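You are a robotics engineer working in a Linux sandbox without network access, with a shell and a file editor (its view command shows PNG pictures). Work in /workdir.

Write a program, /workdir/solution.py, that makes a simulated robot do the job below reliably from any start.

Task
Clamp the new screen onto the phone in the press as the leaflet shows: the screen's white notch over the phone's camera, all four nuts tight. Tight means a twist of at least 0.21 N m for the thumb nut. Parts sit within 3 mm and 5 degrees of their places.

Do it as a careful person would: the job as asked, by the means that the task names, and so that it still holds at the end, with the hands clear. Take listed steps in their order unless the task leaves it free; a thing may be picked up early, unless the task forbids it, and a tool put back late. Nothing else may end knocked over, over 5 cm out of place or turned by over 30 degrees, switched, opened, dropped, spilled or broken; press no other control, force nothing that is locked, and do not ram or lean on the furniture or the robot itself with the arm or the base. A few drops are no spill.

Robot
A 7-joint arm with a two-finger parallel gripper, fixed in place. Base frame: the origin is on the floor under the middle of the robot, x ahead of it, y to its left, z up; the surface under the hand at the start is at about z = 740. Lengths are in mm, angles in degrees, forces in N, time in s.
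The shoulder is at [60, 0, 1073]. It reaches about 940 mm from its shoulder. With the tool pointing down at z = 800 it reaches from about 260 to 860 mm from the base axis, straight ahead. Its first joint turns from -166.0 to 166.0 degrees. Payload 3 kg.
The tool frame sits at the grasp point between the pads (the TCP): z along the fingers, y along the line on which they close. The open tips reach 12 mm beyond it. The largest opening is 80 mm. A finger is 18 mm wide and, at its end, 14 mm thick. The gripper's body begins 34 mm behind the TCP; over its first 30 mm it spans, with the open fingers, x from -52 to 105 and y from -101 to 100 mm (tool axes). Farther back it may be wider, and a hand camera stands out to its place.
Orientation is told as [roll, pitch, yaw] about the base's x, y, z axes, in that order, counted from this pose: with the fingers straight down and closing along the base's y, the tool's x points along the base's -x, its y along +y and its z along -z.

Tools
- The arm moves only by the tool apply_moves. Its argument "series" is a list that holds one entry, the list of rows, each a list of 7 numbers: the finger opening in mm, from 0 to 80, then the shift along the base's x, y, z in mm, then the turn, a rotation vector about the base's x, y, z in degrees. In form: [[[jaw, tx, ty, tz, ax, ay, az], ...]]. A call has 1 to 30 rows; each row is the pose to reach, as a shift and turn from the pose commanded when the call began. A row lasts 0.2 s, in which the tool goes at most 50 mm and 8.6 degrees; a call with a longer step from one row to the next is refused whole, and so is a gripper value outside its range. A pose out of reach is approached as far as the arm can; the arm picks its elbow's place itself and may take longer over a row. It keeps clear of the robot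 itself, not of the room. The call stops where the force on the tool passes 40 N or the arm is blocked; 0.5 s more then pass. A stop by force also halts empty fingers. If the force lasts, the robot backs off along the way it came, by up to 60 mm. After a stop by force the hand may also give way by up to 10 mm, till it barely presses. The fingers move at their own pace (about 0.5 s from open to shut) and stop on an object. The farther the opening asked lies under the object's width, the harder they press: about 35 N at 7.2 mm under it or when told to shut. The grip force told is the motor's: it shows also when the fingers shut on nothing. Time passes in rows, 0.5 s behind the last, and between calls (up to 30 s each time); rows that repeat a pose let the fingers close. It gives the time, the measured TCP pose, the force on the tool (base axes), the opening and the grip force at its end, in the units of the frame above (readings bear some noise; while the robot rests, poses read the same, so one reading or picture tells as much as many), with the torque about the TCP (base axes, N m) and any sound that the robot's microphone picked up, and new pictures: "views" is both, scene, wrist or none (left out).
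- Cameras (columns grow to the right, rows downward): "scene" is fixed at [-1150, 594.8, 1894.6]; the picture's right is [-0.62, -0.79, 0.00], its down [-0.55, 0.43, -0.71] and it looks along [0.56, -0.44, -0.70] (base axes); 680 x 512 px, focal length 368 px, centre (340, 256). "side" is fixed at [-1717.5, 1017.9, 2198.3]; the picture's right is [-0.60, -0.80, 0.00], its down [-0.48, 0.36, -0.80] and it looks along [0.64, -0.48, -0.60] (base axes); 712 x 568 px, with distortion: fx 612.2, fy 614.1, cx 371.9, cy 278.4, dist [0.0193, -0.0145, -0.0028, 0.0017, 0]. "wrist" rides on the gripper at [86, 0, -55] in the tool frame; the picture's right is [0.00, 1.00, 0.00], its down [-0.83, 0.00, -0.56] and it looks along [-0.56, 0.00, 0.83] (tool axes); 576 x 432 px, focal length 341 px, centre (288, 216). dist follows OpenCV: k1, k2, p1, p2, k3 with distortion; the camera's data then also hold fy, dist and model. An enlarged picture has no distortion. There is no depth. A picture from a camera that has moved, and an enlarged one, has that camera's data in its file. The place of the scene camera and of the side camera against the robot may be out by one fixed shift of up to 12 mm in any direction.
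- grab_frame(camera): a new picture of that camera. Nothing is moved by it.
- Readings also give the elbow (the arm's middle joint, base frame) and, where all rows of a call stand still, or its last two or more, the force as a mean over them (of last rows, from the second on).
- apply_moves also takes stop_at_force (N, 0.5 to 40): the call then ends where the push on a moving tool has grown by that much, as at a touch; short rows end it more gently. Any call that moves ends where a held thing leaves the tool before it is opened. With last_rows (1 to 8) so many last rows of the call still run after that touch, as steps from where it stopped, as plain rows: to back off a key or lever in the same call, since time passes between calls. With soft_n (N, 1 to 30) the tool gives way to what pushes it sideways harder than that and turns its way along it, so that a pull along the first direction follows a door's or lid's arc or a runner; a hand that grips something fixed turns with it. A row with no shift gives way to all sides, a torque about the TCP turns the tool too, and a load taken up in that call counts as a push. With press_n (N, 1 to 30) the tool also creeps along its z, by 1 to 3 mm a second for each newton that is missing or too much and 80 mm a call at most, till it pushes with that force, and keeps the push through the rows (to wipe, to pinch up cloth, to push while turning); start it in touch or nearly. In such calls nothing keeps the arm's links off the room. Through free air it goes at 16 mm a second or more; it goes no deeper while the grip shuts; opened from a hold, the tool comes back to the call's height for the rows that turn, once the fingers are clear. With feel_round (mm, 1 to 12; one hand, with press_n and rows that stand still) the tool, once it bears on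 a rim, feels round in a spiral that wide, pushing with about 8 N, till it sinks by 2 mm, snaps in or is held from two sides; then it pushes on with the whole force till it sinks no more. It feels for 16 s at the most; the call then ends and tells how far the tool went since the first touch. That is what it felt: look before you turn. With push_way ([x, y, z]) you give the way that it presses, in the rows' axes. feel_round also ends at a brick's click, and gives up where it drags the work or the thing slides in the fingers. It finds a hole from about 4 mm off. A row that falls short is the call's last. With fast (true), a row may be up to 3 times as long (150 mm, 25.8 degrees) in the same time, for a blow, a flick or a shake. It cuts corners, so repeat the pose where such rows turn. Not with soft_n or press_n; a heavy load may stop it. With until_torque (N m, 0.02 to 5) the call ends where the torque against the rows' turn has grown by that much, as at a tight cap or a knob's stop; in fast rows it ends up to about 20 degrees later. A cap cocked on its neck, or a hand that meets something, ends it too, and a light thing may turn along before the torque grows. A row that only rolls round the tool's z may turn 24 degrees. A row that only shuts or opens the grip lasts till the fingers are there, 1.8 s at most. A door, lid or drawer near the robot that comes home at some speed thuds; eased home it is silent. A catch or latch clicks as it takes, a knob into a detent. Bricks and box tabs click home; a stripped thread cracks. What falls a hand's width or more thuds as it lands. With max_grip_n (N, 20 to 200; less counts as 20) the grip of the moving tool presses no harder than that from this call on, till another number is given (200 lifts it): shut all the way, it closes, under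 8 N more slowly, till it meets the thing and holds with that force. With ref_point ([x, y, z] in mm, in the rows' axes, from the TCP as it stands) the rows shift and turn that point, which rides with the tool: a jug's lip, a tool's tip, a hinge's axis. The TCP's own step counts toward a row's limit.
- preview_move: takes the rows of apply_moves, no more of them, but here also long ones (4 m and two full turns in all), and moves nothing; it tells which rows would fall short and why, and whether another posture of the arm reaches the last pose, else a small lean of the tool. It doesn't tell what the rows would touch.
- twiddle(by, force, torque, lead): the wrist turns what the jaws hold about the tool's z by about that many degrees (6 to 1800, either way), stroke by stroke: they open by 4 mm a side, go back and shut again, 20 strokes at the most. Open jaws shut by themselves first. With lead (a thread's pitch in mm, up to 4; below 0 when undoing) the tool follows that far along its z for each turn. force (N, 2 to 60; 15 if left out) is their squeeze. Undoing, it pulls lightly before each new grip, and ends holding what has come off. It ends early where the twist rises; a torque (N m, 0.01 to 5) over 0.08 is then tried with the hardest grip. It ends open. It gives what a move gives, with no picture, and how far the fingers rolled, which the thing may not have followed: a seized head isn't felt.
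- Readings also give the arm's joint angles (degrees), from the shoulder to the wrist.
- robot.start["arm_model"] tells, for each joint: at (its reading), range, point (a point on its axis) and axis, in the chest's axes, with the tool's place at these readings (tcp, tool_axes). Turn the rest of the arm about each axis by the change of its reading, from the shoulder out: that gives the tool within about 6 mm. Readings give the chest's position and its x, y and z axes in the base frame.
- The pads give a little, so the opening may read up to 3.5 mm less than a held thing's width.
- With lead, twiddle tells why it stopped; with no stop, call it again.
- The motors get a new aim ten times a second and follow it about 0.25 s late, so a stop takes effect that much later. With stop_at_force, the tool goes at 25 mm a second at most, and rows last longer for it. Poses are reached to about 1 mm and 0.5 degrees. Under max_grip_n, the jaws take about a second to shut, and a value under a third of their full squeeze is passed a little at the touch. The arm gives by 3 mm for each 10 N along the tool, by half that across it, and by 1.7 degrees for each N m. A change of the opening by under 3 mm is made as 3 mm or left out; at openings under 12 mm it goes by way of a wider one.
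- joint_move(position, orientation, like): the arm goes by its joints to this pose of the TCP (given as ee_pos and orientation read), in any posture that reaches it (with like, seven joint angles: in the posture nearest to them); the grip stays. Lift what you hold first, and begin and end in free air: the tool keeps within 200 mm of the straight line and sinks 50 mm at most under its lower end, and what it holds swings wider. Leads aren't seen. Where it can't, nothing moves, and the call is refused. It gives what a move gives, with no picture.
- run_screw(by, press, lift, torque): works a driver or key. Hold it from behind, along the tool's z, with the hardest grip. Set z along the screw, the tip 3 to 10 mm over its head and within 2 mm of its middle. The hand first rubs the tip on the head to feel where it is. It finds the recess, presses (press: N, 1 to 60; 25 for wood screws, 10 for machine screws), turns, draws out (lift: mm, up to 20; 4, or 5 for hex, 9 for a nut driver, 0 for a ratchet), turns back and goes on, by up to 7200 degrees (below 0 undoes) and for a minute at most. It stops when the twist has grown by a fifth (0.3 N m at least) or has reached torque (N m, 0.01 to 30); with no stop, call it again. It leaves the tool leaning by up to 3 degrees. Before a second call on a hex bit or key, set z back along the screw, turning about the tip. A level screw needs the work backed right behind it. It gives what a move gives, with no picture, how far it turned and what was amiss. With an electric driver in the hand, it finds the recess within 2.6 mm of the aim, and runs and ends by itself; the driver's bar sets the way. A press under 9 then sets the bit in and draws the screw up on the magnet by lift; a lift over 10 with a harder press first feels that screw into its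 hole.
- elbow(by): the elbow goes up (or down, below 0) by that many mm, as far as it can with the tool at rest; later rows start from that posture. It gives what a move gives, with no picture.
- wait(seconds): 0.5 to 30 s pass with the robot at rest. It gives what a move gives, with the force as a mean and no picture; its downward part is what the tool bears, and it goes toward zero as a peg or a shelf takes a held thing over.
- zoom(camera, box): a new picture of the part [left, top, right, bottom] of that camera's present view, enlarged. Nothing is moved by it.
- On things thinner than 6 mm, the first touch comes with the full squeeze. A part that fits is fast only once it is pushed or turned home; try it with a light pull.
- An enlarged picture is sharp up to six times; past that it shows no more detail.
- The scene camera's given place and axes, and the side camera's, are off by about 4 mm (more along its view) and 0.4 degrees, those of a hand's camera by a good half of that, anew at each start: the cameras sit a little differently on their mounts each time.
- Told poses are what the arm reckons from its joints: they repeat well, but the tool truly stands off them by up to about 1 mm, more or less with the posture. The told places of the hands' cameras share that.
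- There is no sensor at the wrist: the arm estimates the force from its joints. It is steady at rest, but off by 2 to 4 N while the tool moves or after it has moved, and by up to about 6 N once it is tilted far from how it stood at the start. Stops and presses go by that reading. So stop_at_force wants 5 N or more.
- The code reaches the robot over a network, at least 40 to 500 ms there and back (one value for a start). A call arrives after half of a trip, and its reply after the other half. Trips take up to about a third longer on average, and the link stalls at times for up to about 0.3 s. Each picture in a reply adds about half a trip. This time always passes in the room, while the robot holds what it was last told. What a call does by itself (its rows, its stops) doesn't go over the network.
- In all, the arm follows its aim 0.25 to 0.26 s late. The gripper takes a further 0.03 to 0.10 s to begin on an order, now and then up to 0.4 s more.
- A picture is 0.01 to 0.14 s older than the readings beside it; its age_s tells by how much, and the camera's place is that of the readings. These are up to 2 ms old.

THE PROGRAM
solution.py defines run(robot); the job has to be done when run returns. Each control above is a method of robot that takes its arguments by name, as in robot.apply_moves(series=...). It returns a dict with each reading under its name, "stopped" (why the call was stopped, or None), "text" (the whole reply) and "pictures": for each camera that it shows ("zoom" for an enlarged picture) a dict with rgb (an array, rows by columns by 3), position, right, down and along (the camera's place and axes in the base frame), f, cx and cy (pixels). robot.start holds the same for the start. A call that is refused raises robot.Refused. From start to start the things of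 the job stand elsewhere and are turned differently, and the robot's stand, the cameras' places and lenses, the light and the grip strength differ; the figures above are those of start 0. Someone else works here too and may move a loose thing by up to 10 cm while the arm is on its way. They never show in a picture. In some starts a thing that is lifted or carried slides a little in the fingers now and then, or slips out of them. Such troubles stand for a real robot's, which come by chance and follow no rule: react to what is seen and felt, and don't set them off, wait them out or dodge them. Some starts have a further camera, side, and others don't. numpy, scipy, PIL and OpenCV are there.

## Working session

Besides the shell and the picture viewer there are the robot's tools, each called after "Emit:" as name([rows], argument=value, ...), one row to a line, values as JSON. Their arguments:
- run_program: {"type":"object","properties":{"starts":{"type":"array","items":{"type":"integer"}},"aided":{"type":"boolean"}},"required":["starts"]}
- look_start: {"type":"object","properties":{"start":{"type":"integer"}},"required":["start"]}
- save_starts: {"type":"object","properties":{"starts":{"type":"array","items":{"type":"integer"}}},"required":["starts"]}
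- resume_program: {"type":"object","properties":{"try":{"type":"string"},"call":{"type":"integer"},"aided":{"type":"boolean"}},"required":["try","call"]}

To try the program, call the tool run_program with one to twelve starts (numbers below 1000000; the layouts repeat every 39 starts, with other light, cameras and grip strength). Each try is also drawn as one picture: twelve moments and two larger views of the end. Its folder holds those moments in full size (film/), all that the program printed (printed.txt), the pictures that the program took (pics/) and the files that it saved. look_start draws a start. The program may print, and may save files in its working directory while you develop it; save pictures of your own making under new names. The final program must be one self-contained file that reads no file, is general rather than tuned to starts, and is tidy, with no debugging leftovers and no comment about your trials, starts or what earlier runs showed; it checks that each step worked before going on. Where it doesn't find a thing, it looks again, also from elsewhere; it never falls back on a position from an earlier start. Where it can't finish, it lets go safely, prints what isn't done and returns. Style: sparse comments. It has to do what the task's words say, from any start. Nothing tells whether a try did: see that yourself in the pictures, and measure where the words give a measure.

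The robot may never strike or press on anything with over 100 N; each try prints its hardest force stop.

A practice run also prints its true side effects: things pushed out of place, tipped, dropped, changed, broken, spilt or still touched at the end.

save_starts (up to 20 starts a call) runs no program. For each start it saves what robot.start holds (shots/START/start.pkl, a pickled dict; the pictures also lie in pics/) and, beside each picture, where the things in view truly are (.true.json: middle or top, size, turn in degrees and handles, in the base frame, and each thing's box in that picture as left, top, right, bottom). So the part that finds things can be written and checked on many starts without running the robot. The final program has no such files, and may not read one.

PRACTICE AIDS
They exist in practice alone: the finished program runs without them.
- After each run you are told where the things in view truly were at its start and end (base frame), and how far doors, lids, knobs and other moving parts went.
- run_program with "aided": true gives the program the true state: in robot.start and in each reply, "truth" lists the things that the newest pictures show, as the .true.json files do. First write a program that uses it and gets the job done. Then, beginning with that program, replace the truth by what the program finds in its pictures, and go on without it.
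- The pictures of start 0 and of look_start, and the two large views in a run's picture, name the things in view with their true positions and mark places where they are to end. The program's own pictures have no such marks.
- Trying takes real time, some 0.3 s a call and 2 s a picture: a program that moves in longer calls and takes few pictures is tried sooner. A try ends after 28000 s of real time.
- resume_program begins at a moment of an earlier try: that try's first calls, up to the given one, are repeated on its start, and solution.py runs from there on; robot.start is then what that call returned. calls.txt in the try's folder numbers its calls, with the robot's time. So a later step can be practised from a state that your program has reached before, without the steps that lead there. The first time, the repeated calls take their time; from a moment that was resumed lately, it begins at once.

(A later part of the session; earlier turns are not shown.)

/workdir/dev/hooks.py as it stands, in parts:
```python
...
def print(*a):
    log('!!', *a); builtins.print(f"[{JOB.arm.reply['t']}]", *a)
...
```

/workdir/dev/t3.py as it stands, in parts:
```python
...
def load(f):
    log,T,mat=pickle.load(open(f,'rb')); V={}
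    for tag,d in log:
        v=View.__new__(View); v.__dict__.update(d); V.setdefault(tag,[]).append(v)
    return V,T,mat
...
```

```bash
cd /workdir && cat dev/hooks.py dev/h3.py dev/h6.py dev/rec.py dev/u3.py dev/z.py dev/u1.py build.sh; ls runs | tail -40
```

```text
import pickle, time, builtins
np.set_printoptions(precision=2, suppress=True, legacy='1.25')
JOB = None
LOG = open('log.txt', 'w', buffering=1)
def log(*a): builtins.print(*a, file=LOG)
def print(*a):
    log('!!', *a); builtins.print(f"[{JOB.arm.reply['t']}]", *a)
def note(tag, a=None, b=None, c=None):
    arm = JOB.arm; t = arm.reply['t']
    if tag == 'parts':
        log(f"{t} parts:", ' '.join(f"{x.shape.name.split()[-1]}{x.middle.round().astype(int).tolist()}{x.match:.2f}" + (f"/{tilt(x.pose):.0f}" if tilt(x.pose) > 3 else '') for x in a))
    elif tag == 'plan':
        g = b and b[0]
        log(f"{t} PLAN {a.shape.name} cost {c:.1f}", *(() if g is None else ('tips', apply(g.tool, (0, 0, 12)), 'pitch', round(180 - tilt(g.tool)), 'open', b[1], 'twist', round(twist(a.pose @ g.tool)), 'wd', round(wrist_distance(a.pose @ g.tool)))))
    elif tag == 'zoom':
        global TRUTH, ZOOMS
        TRUTH = a.get('truth') or []; ZOOMS += 1
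        if ZOOMS == 1: log(list(a))
    elif tag == 'text':
        log(f"{t}", a)
    elif b is None:
        log(f"{t}   {tag}: off", arm.tool[:3, 3] - a[:3, 3], rotvec(arm.tool[:3, :3] @ a[:3, :3].T), 'F', arm.reply['force'], 'w', arm.width, arm.reply['grasp_force'], 'q7', arm.reply['joint angles'][6], (arm.reply['stopped'] or '')[:70])
    else:
        log(f"{t}   {tag}: match {a.match:.2f} at", a.middle, 'moved', a.middle - b.middle, rotvec(a.pose[:3, :3] @ b.pose[:3, :3].T), truth_of(a), f'#{ZOOMS}')
TRUTH, ZOOMS = [], 0
def truth_of(a):
    near = [x for x in TRUTH if a.shape.name.split()[-1] in x['name'] and np.linalg.norm(a.middle - x['centre']) < 25]
    return 'err %s yaw %d tilt %d' % (a.middle - near[0]['centre'], near[0]['yaw'], near[0]['tilt']) if near else ''

SHAPES = {s.name: s for s in (GUIDE, PHONE, SCREEN, PAD, BRIDGE, NUT, BASE, MAT, LEAFLET)}
def save_state(job, name):
    f = lambda x: x and (x.shape.name, x.pose, x.match)
    pickle.dump(dict(mat=f(job.mat), leaflet=f(job.leaflet), base=f(job.base), held=f(job.held), held_width=job.held_width,
                     loose=list(map(f, job.loose)), built=list(map(f, job.built)), mount=job.arm.mount, jaw=job.arm.jaw, lens=job.arm.lens, t=job.arm.reply['t']), open(name, 'wb'))
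    log('saved', name, job.arm.reply['t'])
def load_state(robot, name):
    global JOB
    d = pickle.load(open(name, 'rb')); g = lambda x: x and Thing(SHAPES[x[0]], x[1], x[2])
    robot.start['pictures'] = {'wrist': dict(rgb=np.zeros((432, 576, 3)), f=d['lens'][1], cx=288, cy=216)}
    JOB = job = Job(robot)
    job.mat, job.leaflet, job.base, job.held = (g(d[k]) for k in ('mat', 'leaflet', 'base', 'held'))
    job.loose, job.built, job.held_width = list(map(g, d['loose'])), list(map(g, d['built'])), d['held_width']
    job.arm.mount[:] = d['mount']; job.arm.jaw = d['jaw']
    return job
_init, _install = Job.__init__, Job.install
def init(self, robot):
    global JOB
    JOB = self; _init(self, robot)
def install(self, shape, seats):
    save_state(self, f'state{len(self.built)}.pkl'); return _install(self, shape, seats)
Job.__init__, Job.install = init, install

def tighten_test(job, nut):
    for torque in (0.21, 0.21, 0.33, 0.33, 0.5, 0.9):
        job.arm.twiddle(45, torque); job.reach_round(nut)

def run(robot):
    job = Job(robot)
    try:
        job.survey(); log(job.arm.mount[:3, 3], job.base.pose[:3, 3])
        job.build()
    except Stuck as e:
        print('STUCK', e)
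    save_state(job, 'end.pkl')

def run(robot):
    job = load_state(robot, '/workdir/runs/014_start24/state1.pkl'); arm = job.arm
    arm.jaw = 0.0; job.held_width = arm.width
    w = pose((422.17, 555.76, 820.75), yaw=156) @ pose(-GUIDE.middle)
    job.held = Thing(GUIDE, inverse(arm.tool) @ w)
    seats = [pose((*(PEG - 6.5) * way, PLATE), yaw=bearing(way) - 45) for way in QUADRANTS]
    seat = min(seats, key=lambda s: apart(job.base.pose @ s, w)[0])
    at = lambda h: raised(job.base.pose @ seat @ inverse(job.held.pose), h - seat[2, 3])
    def txt(): return ' | '.join(l for l in arm.reply['text'].split('\n') if l.split(':')[0] not in ('t', 'ee_pos', 'orientation', 'torque', 'gripper_width', 'stopped', 'elbow', 'chest position', 'chest axes', 'force', 'grasp_force', 'joint angles', 'mean force'))[:250]
    for mode in ('f20', 'soft', 'feel'):
        for off in ((0, 0), (1, 0), (-1, 0), (0, 1), (0, -1), (2, 2)):
            arm.move(at(STUD_TOP + 10), pace=10.0); job.measure_hold()
            b = job.fit_base(job.base, [arm.picture(job.base.corners)]); d = change_to(b.pose, job.base.pose); job.base = b
            goal = landing(b.pose @ seat, inverse(job.held.pose)); o = b.pose[:3, :3] @ (*off, 0)
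            arm.move(shifted(at(PEG_TOP + 3), o), pace=15.0); t = arm.reply['t']
            if mode == 'f20': arm.move(shifted(raised(goal, -1.5), o), pace=2.5, stop_at_force=20)
            if mode == 'soft': arm.move(shifted(raised(goal, -1.5), o), pace=1.0, stop_at_force=15, soft_n=3)
            if mode == 'feel':
                arm.creep(shifted(raised(goal, -1.5), o))
                if arm.tool[2, 3] > goal[2, 3] + 1.5:
                    arm.note(robot.apply_moves(series=[[[0, 0, 0, 0, 0, 0, 0]] * 2], press_n=8, feel_round=3, push_way=[0, 0, -1]))
            log(mode, off, 'basemoved', d[[0, 1, 5]], 'end', (arm.tool - goal)[:3, 3] @ b.pose[:3, :3], 'F', np.array(arm.reply['force']) @ b.pose[:3, :3], f"{arm.reply['t'] - t:.1f}s", (arm.reply['stopped'] or '')[:60], txt())
            arm.move(raised(arm.tool, 14), pace=4.0)
import sys,pickle,time,glob,re,json,os
exec(''.join(open(f'src/{f}.py').read() for f in ('a_geometry','b_vision','c_arm','d_plan','e_job')))
np.set_printoptions(precision=2,suppress=True,legacy='1.25') if np.__version__>='2' else np.set_printoptions(precision=2,suppress=True)
SHAPES = {s.name: s for s in (GUIDE, PHONE, SCREEN, PAD, BRIDGE, NUT, BASE, MAT, LEAFLET)}
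NOM=pose(CAMERA_AT, turn(y=-CAMERA_LEAN) @ turn(z=90))
def draw(view, things, others=(), s=2, col=(0,255,0)):
    im=cv2.resize(view.rgb[...,::-1],None,fx=s,fy=s,interpolation=cv2.INTER_CUBIC)
    for t in things:
        P=apply(t.pose,t.shape.edges[view.sees(t,others),:3])
        for u in view.project(P)[0]: cv2.circle(im,tuple(np.round(((u+.5)*s-.5)*8).astype(int).tolist()),9,col,-1,16,3)
    return im
def state(run,n):
    d=pickle.load(open(f'runs/{run}/state{n}.pkl','rb')); g=lambda x: x and Thing(SHAPES[x[0]], x[1], x[2])
    return dict(d, base=g(d['base']), mat=g(d['mat']), leaflet=g(d['leaflet']), built=list(map(g,d['built'])), loose=list(map(g,d['loose'])))
def zoom(run,k,jaw,mount):
    f=sorted(glob.glob(f'runs/{run}/pics/*_zoom.png'),key=lambda f:int(f.split('/')[-1].split('_')[0]))[k-1]
    p=json.load(open(f[:-3]+'json')); p['rgb']=cv2.imread(f)[...,::-1].copy()
    v=View(p,np.eye(4),jaw,mount); v.tool=v.told@inverse(NOM); return v
def vec(s): return np.array(s.split(),float)
def records(run):
    n=0; shape=None
    for l in open(f'runs/{run}/log.txt'):
        if l.startswith('saved state'): n=int(re.search(r'state(\d+)',l).group(1))
        m=re.match(r'\S+ PLAN (.*) cost',l)
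        if m: shape=SHAPES[m.group(1)]
        m=re.match(r'\S+\s+(\w+): match (\S+) at \[(.*?)\] moved \[(.*?)\] \[(.*?)\] (?:err \[(.*?)\] yaw (\S+) tilt (\S+))? ?#(\d+)',l)
        if m and m.group(6): yield dict(tag=m.group(1),n=n,shape=shape,match=float(m.group(2)),at=vec(m.group(3)),moved=vec(m.group(4)),rot=vec(m.group(5)),true=vec(m.group(3))-vec(m.group(6)),yaw=float(m.group(7)),tilt=float(m.group(8)),k=int(m.group(9)))
RUNS=[f.split('/')[1] for f in sorted(glob.glob('runs/014_*'))]
exec(open('dev/rec.py').read())
run='014_start0'; st=state(run,5); base=st['base']
press=[base]+[Thing(p.shape,base.pose@p.pose) for p in st['built']]
views=[zoom(run,k,80,st['mount']) for k in (45,46,47)]
t=time.time(); G=tumbled(SCREEN,views,base.middle,747,press); print(time.time()-t)
F=[fit(g,views,(2,2,2,3,3,3),press) for g in G]; print(time.time()-t)
for f in F[:8]: print(f.middle,round(tilt(f.pose)),round(bearing(f.pose[:3,0])),round(f.match,2))
b=best_of(F); ims=[]
for v in views:
    u=(v.project(b.middle)[0]*3).astype(int).clip(250,[1728-250,1296-250]); ims.append(draw(v,[b],press,s=3)[u[1]-250:u[1]+250,u[0]-250:u[0]+250])
cv2.imwrite('tmp/m.png',np.hstack(ims))
import sys, glob, subprocess
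# usage: z.py cols scale run:num ...
fs=[]
for a in sys.argv[3:]:
    r,n=a.split(':'); L=sorted(glob.glob(f'runs/{r}/pics/*_zoom.png'),key=lambda f:int(f.split('/')[-1].split('_')[0]))
    fs+= [L[int(k)-1] for k in n.split(',')]
subprocess.run(['python3','dev/mont.py','tmp/m.png',sys.argv[1],sys.argv[2]]+fs)
exec(open('dev/rec.py').read())
S=SHAPES[sys.argv[1]]; ims=[]; E=[]
for run in RUNS:
    R=list(records(run)); mount=state(run,0)['mount']
    for i,r in enumerate(R):
        if r['tag']=='held' and r['shape'] is S and r['tilt']<3 and i+1<len(R) and R[i+1]['tag']=='base':
            v=zoom(run,r['k'],PINCHES[S][0][2]-1,mount)
            L=open(f'runs/{run}/log.txt').read(); w=float(re.findall(r'gripped:.* w (\S+)',L[:L.index(f" #{r['k']}\n")])[-1])
            g=Thing(pad_shape(w) if S is PAD else S,pose(r['true']+(0,0,1),yaw=r['yaw'])@pose(-S.middle))
            s=g
            for _ in range(2): s=best_of(fit(s,[v],sp,axes=v.tool[:3,:3]) for sp in ((1,1,1,1,1,1),(2,2,2,3,3,3)))
            b=R[i+1]; eb=b['at']-b['true'] if b['match']>.7 else np.array([0,0,.7])
            e=(s.middle-r['true']-eb)@v.tool[:3,:3]; E.append(e)
            if S not in (GUIDE,BRIDGE): print(run,r['k'],w,f'{s.match:.2f}',e,rotvec(s.pose[:3,:3]@g.pose[:3,:3].T)@v.tool[:3,:3])
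            ims.append(draw(v,[s],s=1.5))
print(np.mean(E,0),np.std(E,0),len(E))
cv2.imwrite('tmp/m.png',np.vstack([np.hstack(ims[k:k+2]) for k in (0,2)]))
cat src/a_geometry.py src/b_vision.py src/c_arm.py src/d_plan.py src/e_job.py "$@" > solution.py
004_start3
005_start3
006_start18
007_start0
007_start24
008_start3
009_start0
009_start1
009_start13
009_start15
009_start16
009_start19
009_start2
009_start23
009_start24
009_start5
009_start7
009_start9
010_start3
011_start3
012_start3
013_start3
014_start0
014_start1
014_start13
014_start15
014_start16
014_start19
014_start2
014_start22
014_start23
014_start24
014_start5
014_start9
015_start24
```

View /workdir/start0/pics/000_wrist.png

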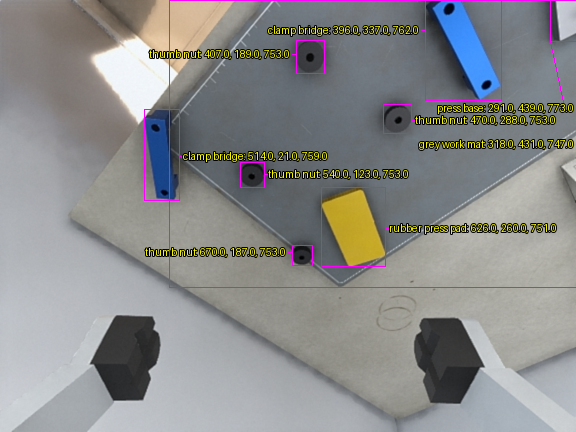

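```bash
cd /workdir && ls runs/014_start2 runs/014_start2/pics | head -60; cut -c1-230 runs/014_start2/log.txt | tail -60
```

```text
runs/014_start2:
calls.txt
end.pkl
film
film.png
log.txt
pics
printed.txt
solution.py
state0.pkl
state1.pkl
state2.pkl
state3.pkl
state4.pkl
state5.pkl
state6.pkl
state7.pkl
state8.pkl
state9.pkl

runs/014_start2/pics:
000_scene.json
000_scene.png
000_side.json
000_side.png
000_wrist.json
000_wrist.png
002_zoom.json
002_zoom.png
005_zoom.json
005_zoom.png
007_zoom.json
007_zoom.png
010_zoom.json
010_zoom.png
012_zoom.json
012_zoom.png
015_zoom.json
015_zoom.png
017_zoom.json
017_zoom.png
020_zoom.json
020_zoom.png
022_zoom.json
022_zoom.png
025_zoom.json
025_zoom.png
028_zoom.json
028_zoom.png
031_zoom.json
031_zoom.png
040_zoom.json
040_zoom.png
043_zoom.json
043_zoom.png
052_zoom.json
052_zoom.png
053_zoom.json
053_zoom.png
060_zoom.json
348.1 PLAN press pad cost 1.6 tips [0.  0.  2.5] pitch 0 open 70 twist 18 wd 541
354.1   hover: match 1.00 at [630.12 241.57 752.47] moved [ 0.03 -0.13 -1.81] [ 0.   -0.    0.06] err [-0.88 -0.43  1.47] yaw -139 tilt 0 #55
358.8   down: off [0.28 0.23 0.03] [ 0.06 -0.22 -0.11] F [-0.2, 0.3, -0.1] w 70.1 0.0 q7 -20.8 
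360.6   gripped: off [0.28 0.23 0.13] [ 0.06 -0.22 -0.11] F [-0.4, 1.0, -0.2] w 52.6 40.7 q7 -20.8 
367.0   held: match 1.00 at [415.53 498.89 811.55] moved [ 0.74 -0.99 -3.82] [-0.07  0.23 -0.01] err [ 0.53 -0.11 -2.45] yaw 170 tilt 0 #56
367.0   base: match 0.79 at [415.37 499.34 773.48] moved [ 0.65 -0.67  0.05] [-0.   -0.    0.08] err [-0.63  0.34  0.48] yaw 169 tilt 0 #57
371.6   seated: off [ 0.37  0.35 -1.63] [-0.12 -0.07 -0.05] F [-1.9, 2.5, -0.6] w 52.6 40.5 q7 58.0 
375.6   check: match 1.00 at [414.72 499.99 775.78] moved [-0.65  0.65  1.29] [ 0.03 -0.39 -0.02] err [-1.28 -0.01  1.78] yaw 169 tilt 0 #58
saved state7.pkl 375.6
380.1 parts: nut[-90, 912, 748]0.97/60 bridge[395, 251, 764]0.95 nut[518, 104, 754]0.85 nut[515, 404, 755]0.88 nut[618, 340, 754]0.87 nut[546, 358, 749]0.87/8 bridge[236, 380, 763]1.00/9
380.1 PLAN clamp bridge cost 2.2 tips [ 0.   0.  23.8] pitch 0 open 36 twist 64 wd 316
386.2   hover: match 0.93 at [233.71 378.69 763.22] moved [-1.91 -1.65  0.65] [-5.56  6.91  0.15] err [-0.29  0.69  1.22] yaw 39 tilt 0 #60
390.9   down: off [-0.41  0.31 -0.02] [-0.06  0.08  0.16] F [0.6, -0.5, 1.1] w 35.8 0.1 q7 -56.5 
392.3   gripped: off [-0.41  0.31  0.18] [-0.06  0.08  0.06] F [0.8, 0.8, 1.0] w 21.3 41.2 q7 -56.6 
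397.8   held: match 0.98 at [389.1  503.16 826.22] moved [-0.72 -0.7  -0.6 ] [ 0.03 -0.11 -0.1 ] err [0.1  0.16 1.22] yaw -11 tilt 0 #61
397.8   base: match 0.85 at [415.75 499.35 773.73] moved [0.37 0.01 0.25] [ 0.   -0.   -0.13] err [-0.25  0.35  0.73] yaw 169 tilt 0 #62
404.7   seated: off [-0.02 -0.05 -0.32] [ 0.03 -0.11 -0.07] F [-3.4, -1.0, 5.6] w 21.3 40.9 q7 -23.1 
409.1   check: match 0.99 at [390.5  504.1  774.83] moved [ 0.31 -0.03  0.1 ] [ 0.3  -0.18  0.  ] err [-0.5   0.1   0.83] yaw -11 tilt 0 #63
saved state8.pkl 409.1
413.0 parts: nut[-90, 912, 748]0.97/60 nut[618, 340, 754]0.87 bridge[397, 251, 763]1.00/8 nut[519, 103, 753]0.89 nut[515, 405, 754]0.88 nut[550, 357, 750]0.87
413.0 PLAN clamp bridge cost 2.4 tips [ 0.   0.  23.8] pitch 0 open 36 twist 80 wd 316
420.4   hover: match 0.94 at [395.38 250.09 762.8 ] moved [-1.3  -0.79 -0.58] [-4.11  7.15 -0.09] err [0.38 0.09 0.8 ] yaw -153 tilt 0 #65
425.1   down: off [ 0.22  0.21 -0.4 ] [ 0.04 -0.09  0.1 ] F [-0.6, 1.8, 0.8] w 36.2 0.0 q7 -82.9 
426.5   gripped: off [ 0.22  0.11 -0.2 ] [ 0.04 -0.09  0.1 ] F [-0.4, 1.9, 0.9] w 21.3 41.0 q7 -82.9 
431.5   held: match 0.97 at [441.06 493.55 826.37] moved [-0.8  -1.   -0.23] [0.07 0.23 0.14] err [-0.94 -0.45  0.37] yaw 170 tilt 0 #66
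431.5   base: match 0.98 at [415.09 499.23 773.62] moved [-0.66 -0.12 -0.11] [-0.    0.   -0.15] err [-0.91  0.23  0.62] yaw 169 tilt 0 #67
438.3   seated: off [ 0.59  0.14 -0.35] [ 0.07  0.23 -0.03] F [-2.9, -1.6, 4.1] w 21.3 41.2 q7 -30.4 
442.5   check: match 0.96 at [441.49 494.63 775.04] moved [0.85 0.24 0.42] [0.27 0.02 0.07] err [-0.51 -0.37  1.04] yaw 169 tilt 0 #68
saved state9.pkl 442.5
445.8 parts: nut[-90, 912, 748]0.97/60 nut[519, 103, 753]0.89 nut[621, 340, 749]0.97/5 nut[548, 354, 750]0.95
445.8 PLAN thumb nut cost 2.9 tips [0.  0.  6.4] pitch 0 open 42 twist 24 wd 526
452.1   hover: match 0.98 at [547.15 353.62 754.53] moved [-1.1  -0.72  4.53] [ 0. -0.  0.] err [ 0.15 -0.38  1.53] yaw -20 tilt 0 #70
456.8   down: off [ 0.35 -0.32  0.37] [ 0.04 -0.14  0.05] F [-1.8, 1.2, 1.0] w 41.9 0.0 q7 -32.8 
458.2   gripped: off [ 0.25 -0.22 -0.03] [ 0.04 -0.14  0.05] F [-1.7, 0.9, 1.1] w 26.6 40.5 q7 -32.9 
465.3   held: match 0.82 at [397.07 545.5  818.23] moved [-0.39  0.07 -0.3 ] [-0.26  0.05  0.  ] err [-0.93  0.5   1.23] yaw 9 tilt 0 #71
465.3   base: match 0.79 at [415.51 499.66 773.75] moved [0.42 0.43 0.13] [ 0.   -0.    0.09] err [-0.49  0.66  0.75] yaw 169 tilt 0 #72
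468.9   seated: off [-0.12 -0.05  0.18] [-0.16 -0.05 -0.21] F [-0.8, -0.2, 3.5] w 26.6 41.2 q7 -33.1 
487.1 ee_pos: [398.6, 545.5, 816.0] | orientation: [0.1, -0.2, -30.8] | torque: [-0.26, -0.18, 0.09] | gripper_width: 41.8 | fingers rolled: 300.0 | strokes: 3
491.1   check: match 0.91 at [396.82 545.49 805.18] moved [-0.89 -0.25 -0.07] [0.54 0.17 0.  ] err [-1.18  0.49  1.18] yaw 71 tilt 0 #73
499.7   nut: match 0.87 at [396.39 546.05 803.76] moved [-0.74  0.01 -1.41] [ 0. -0. -0.] err [-1.61  1.05 -0.24] yaw 71 tilt 0 #74
502.7 left 5.59
566.8 ee_pos: [398.3, 545.6, 808.6] | orientation: [0.0, 0.0, -72.2] | torque: [-0.25, -0.11, 0.06] | gripper_width: 40.5 | fingers rolled: 1160.0 | strokes: 7
577.2   nut: match 0.81 at [396.49 546.   799.76] moved [-0.81  0.03 -4.2 ] [ 0. -0. -0.] err [-1.51  1.   -0.24] yaw -5 tilt 0 #75
580.3 left 1.39
629.9 ee_pos: [398.1, 545.6, 806.2] | orientation: [0.2, 0.2, 68.8] | torque: [-0.14, -0.17, 0.13] | gripper_width: 41.4 | fingers rolled: 712.0 | strokes: 6 | stopped: the twist at the wrist rose to the torque asked for
635.7   nut: match 0.84 at [396.19 545.93 797.43] moved [-0.68  0.01 -2.23] [ 0. -0. -0.] err [-1.81  0.93  0.43] yaw 1 tilt 0 #76
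638.8 left -0.84
650.2 ee_pos: [396.8, 545.7, 806.0] | orientation: [0.0, 0.1, -173.7] | torque: [-0.13, 0.02, 0.05] | gripper_width: 42.2 | fingers rolled: 0.0 | strokes: 2 | stopped: the twist at the wrist rose to the torque asked for
652.8   nut: match 0.82 at [396.12 546.19 797.33] moved [-0.83  0.03 -0.15] [0. 0. 0.] err [-1.88  1.19  0.33] yaw 1 tilt 0 #77
667.1 ee_pos: [396.6, 545.6, 805.9] | orientation: [0.0, 0.2, -173.4] | torque: [0.05, 0.03, 0.03] | gripper_width: 42.2 | fingers rolled: 1.0 | strokes: 2 | stopped: the twist at the wrist rose to the torque asked for
669.8   nut: match 0.79 at [396.03 546.26 797.3 ] moved [-0.83  0.01  0.03] [ 0. -0.  0.] err [-1.97  0.26  0.3 ] yaw 1 tilt 0 #78
687.9 ee_pos: [395.8, 546.6, 805.6] | orientation: [-0.1, -0.1, 164.7] | torque: [-0.08, -0.01, 0.04] | gripper_width: 42.7 | fingers rolled: 45.0 | strokes: 2
691.3   nut: match 0.77 at [396.05 546.37 797.32] moved [-0.79  0.01  0.07] [-0.  0. -0.] err [-1.95  0.37  0.32] yaw -2 tilt 0 #79
701.0 ee_pos: [396.4, 547.0, 805.8] | orientation: [0.0, -0.1, 143.4] | torque: [0.09, -0.22, 0.07] | gripper_width: 41.8 | fingers rolled: 45.0 | strokes: 1
704.8   nut: match 0.76 at [396.27 546.44 797.34] moved [-0.82 -0.   -0.03] [ 0. -0. -0.] err [-1.73  0.44  0.34] yaw -3 tilt 0 #80
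714.6 ee_pos: [396.8, 547.1, 805.4] | orientation: [0.0, 0.0, 143.3] | torque: [-0.07, -0.13, 0.14] | gripper_width: 41.8 | fingers rolled: 45.0 | strokes: 1
718.8   nut: match 0.81 at [396.04 546.49 797.14] moved [-0.8   0.01 -0.02] [ 0. -0. -0.] err [-1.96  0.49  0.14] yaw -3 tilt 0 #81
727.8 ee_pos: [396.6, 547.1, 805.6] | orientation: [-0.1, -0.2, 143.6] | torque: [0.01, -0.17, 0.07] | gripper_width: 41.8 | fingers rolled: 45.0 | strokes: 1
731.6   nut: match 0.74 at [395.95 546.72 797.11] moved [-0.71  0.03  0.13] [ 0. -0. -0.] err [-2.05  0.72  0.11] yaw -3 tilt 0 #82
saved end.pkl 734.6
```

View /workdir/runs/014_start2/film.png

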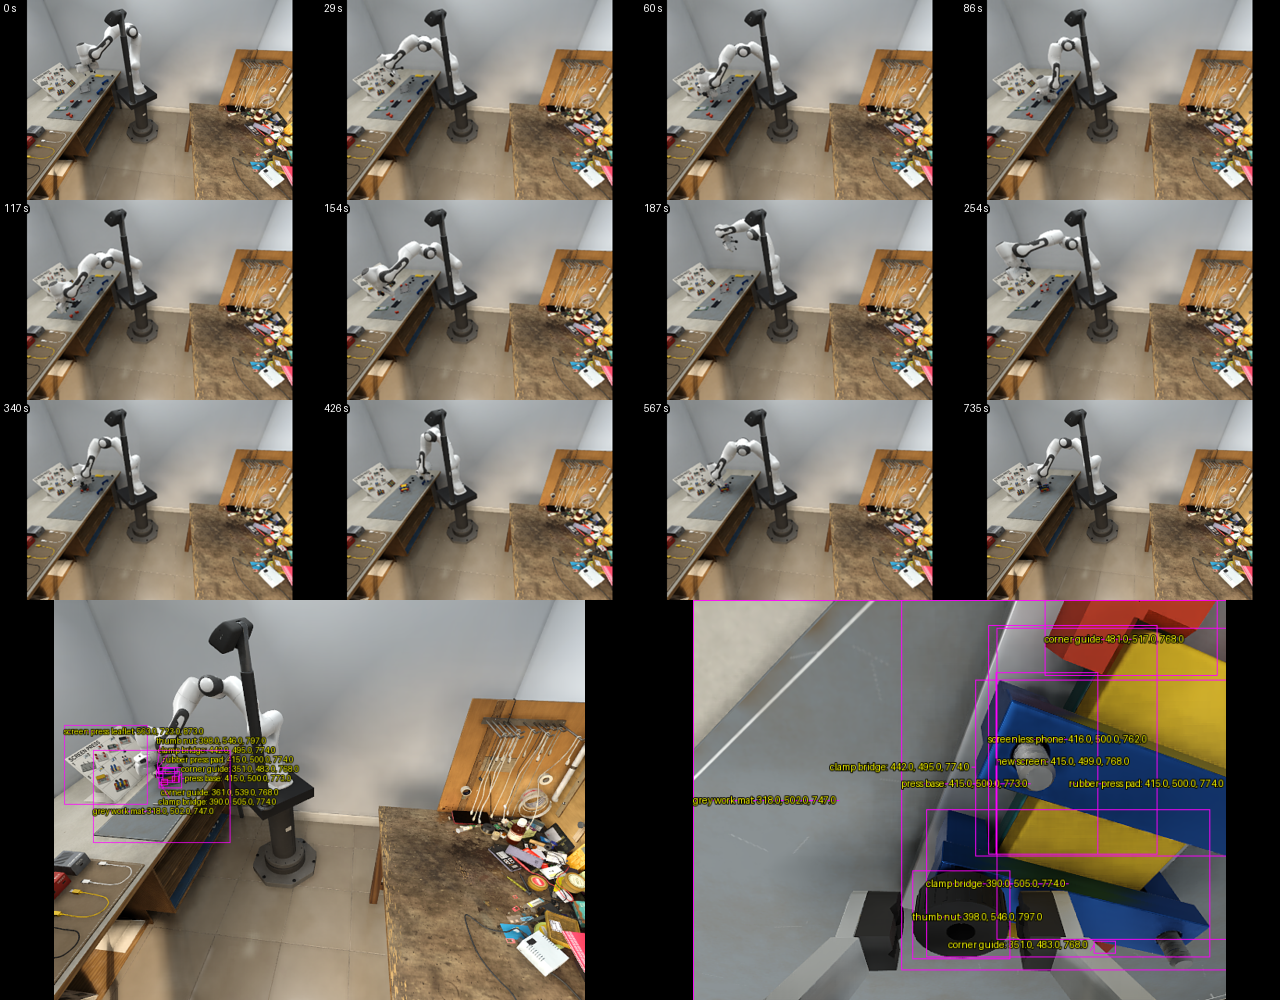

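```bash
cd /workdir && cat runs/014_start2/printed.txt | head -40; python3 - <<'E'
import json,glob
f=glob.glob('shots/2/pics/*scene*.true.json')[0]
for t in json.load(open(f)) if isinstance(json.load(open(f)),list) else json.load(open(f))['things']: print({k:v for k,v in t.items() if k!='box'})
E
```

```text
[70.8] Trying again: the corner guide slipped out of the fingers.
[117.1] Trying again: the corner guide is not where it was.
{'name': 'press base', 'centre': [416.0, 499.0, 773.0], 'size': [170.0, 110.0, 54.0], 'yaw': 169.0, 'tilt': 0, 'foot_top_z': [746.0, 800.0]}
{'name': 'corner guide', 'centre': [242.0, 679.0, 756.0], 'size': [26.0, 26.0, 20.0], 'yaw': 128.0, 'tilt': 0, 'foot_top_z': [746.0, 766.0]}
{'name': 'corner guide', 'centre': [-4.0, 737.0, 756.0], 'size': [26.0, 26.0, 20.0], 'yaw': 24.0, 'tilt': 0, 'foot_top_z': [746.0, 766.0]}
{'name': 'corner guide', 'centre': [133.0, 532.0, 756.0], 'size': [26.0, 26.0, 20.0], 'yaw': 142.0, 'tilt': 0, 'foot_top_z': [746.0, 766.0]}
{'name': 'corner guide', 'centre': [46.0, 757.0, 756.0], 'size': [26.0, 26.0, 20.0], 'yaw': 148.0, 'tilt': 0, 'foot_top_z': [746.0, 766.0]}
{'name': 'screenless phone', 'centre': [186.0, 790.0, 750.0], 'size': [120.0, 56.0, 9.0], 'yaw': 57.0, 'tilt': 0, 'foot_top_z': [746.0, 755.0]}
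{'name': 'new screen', 'centre': [166.0, 654.0, 755.0], 'size': [118.0, 54.0, 2.0], 'yaw': -45.0, 'tilt': 0, 'foot_top_z': [754.0, 756.0]}
{'name': 'rubber press pad', 'centre': [631.0, 242.0, 751.0], 'size': [120.0, 56.0, 10.0], 'yaw': -139.0, 'tilt': 0, 'foot_top_z': [746.0, 756.0]}
{'name': 'clamp bridge', 'centre': [234.0, 378.0, 762.0], 'size': [22.0, 104.0, 32.0], 'yaw': 39.0, 'tilt': 0, 'foot_top_z': [746.0, 778.0]}
{'name': 'clamp bridge', 'centre': [395.0, 250.0, 762.0], 'size': [22.0, 104.0, 32.0], 'yaw': -153.0, 'tilt': 0, 'foot_top_z': [746.0, 778.0]}
{'name': 'thumb nut', 'centre': [515.0, 404.0, 753.0], 'size': [28.0, 28.0, 15.0], 'yaw': 36.0, 'tilt': 0, 'foot_top_z': [746.0, 761.0]}
{'name': 'thumb nut', 'centre': [547.0, 354.0, 753.0], 'size': [28.0, 28.0, 15.0], 'yaw': -20.0, 'tilt': 0, 'foot_top_z': [746.0, 761.0]}
{'name': 'thumb nut', 'centre': [518.0, 103.0, 753.0], 'size': [28.0, 28.0, 15.0], 'yaw': -169.0, 'tilt': 0, 'foot_top_z': [746.0, 761.0]}
{'name': 'thumb nut', 'centre': [618.0, 339.0, 753.0], 'size': [28.0, 28.0, 15.0], 'yaw': 100.0, 'tilt': 0, 'foot_top_z': [746.0, 761.0]}
{'name': 'grey work mat', 'centre': [318.0, 502.0, 747.0], 'size': [858.0, 349.0, 14.0], 'yaw': -45.0, 'tilt': 0, 'foot_top_z': [740.0, 754.0]}
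```

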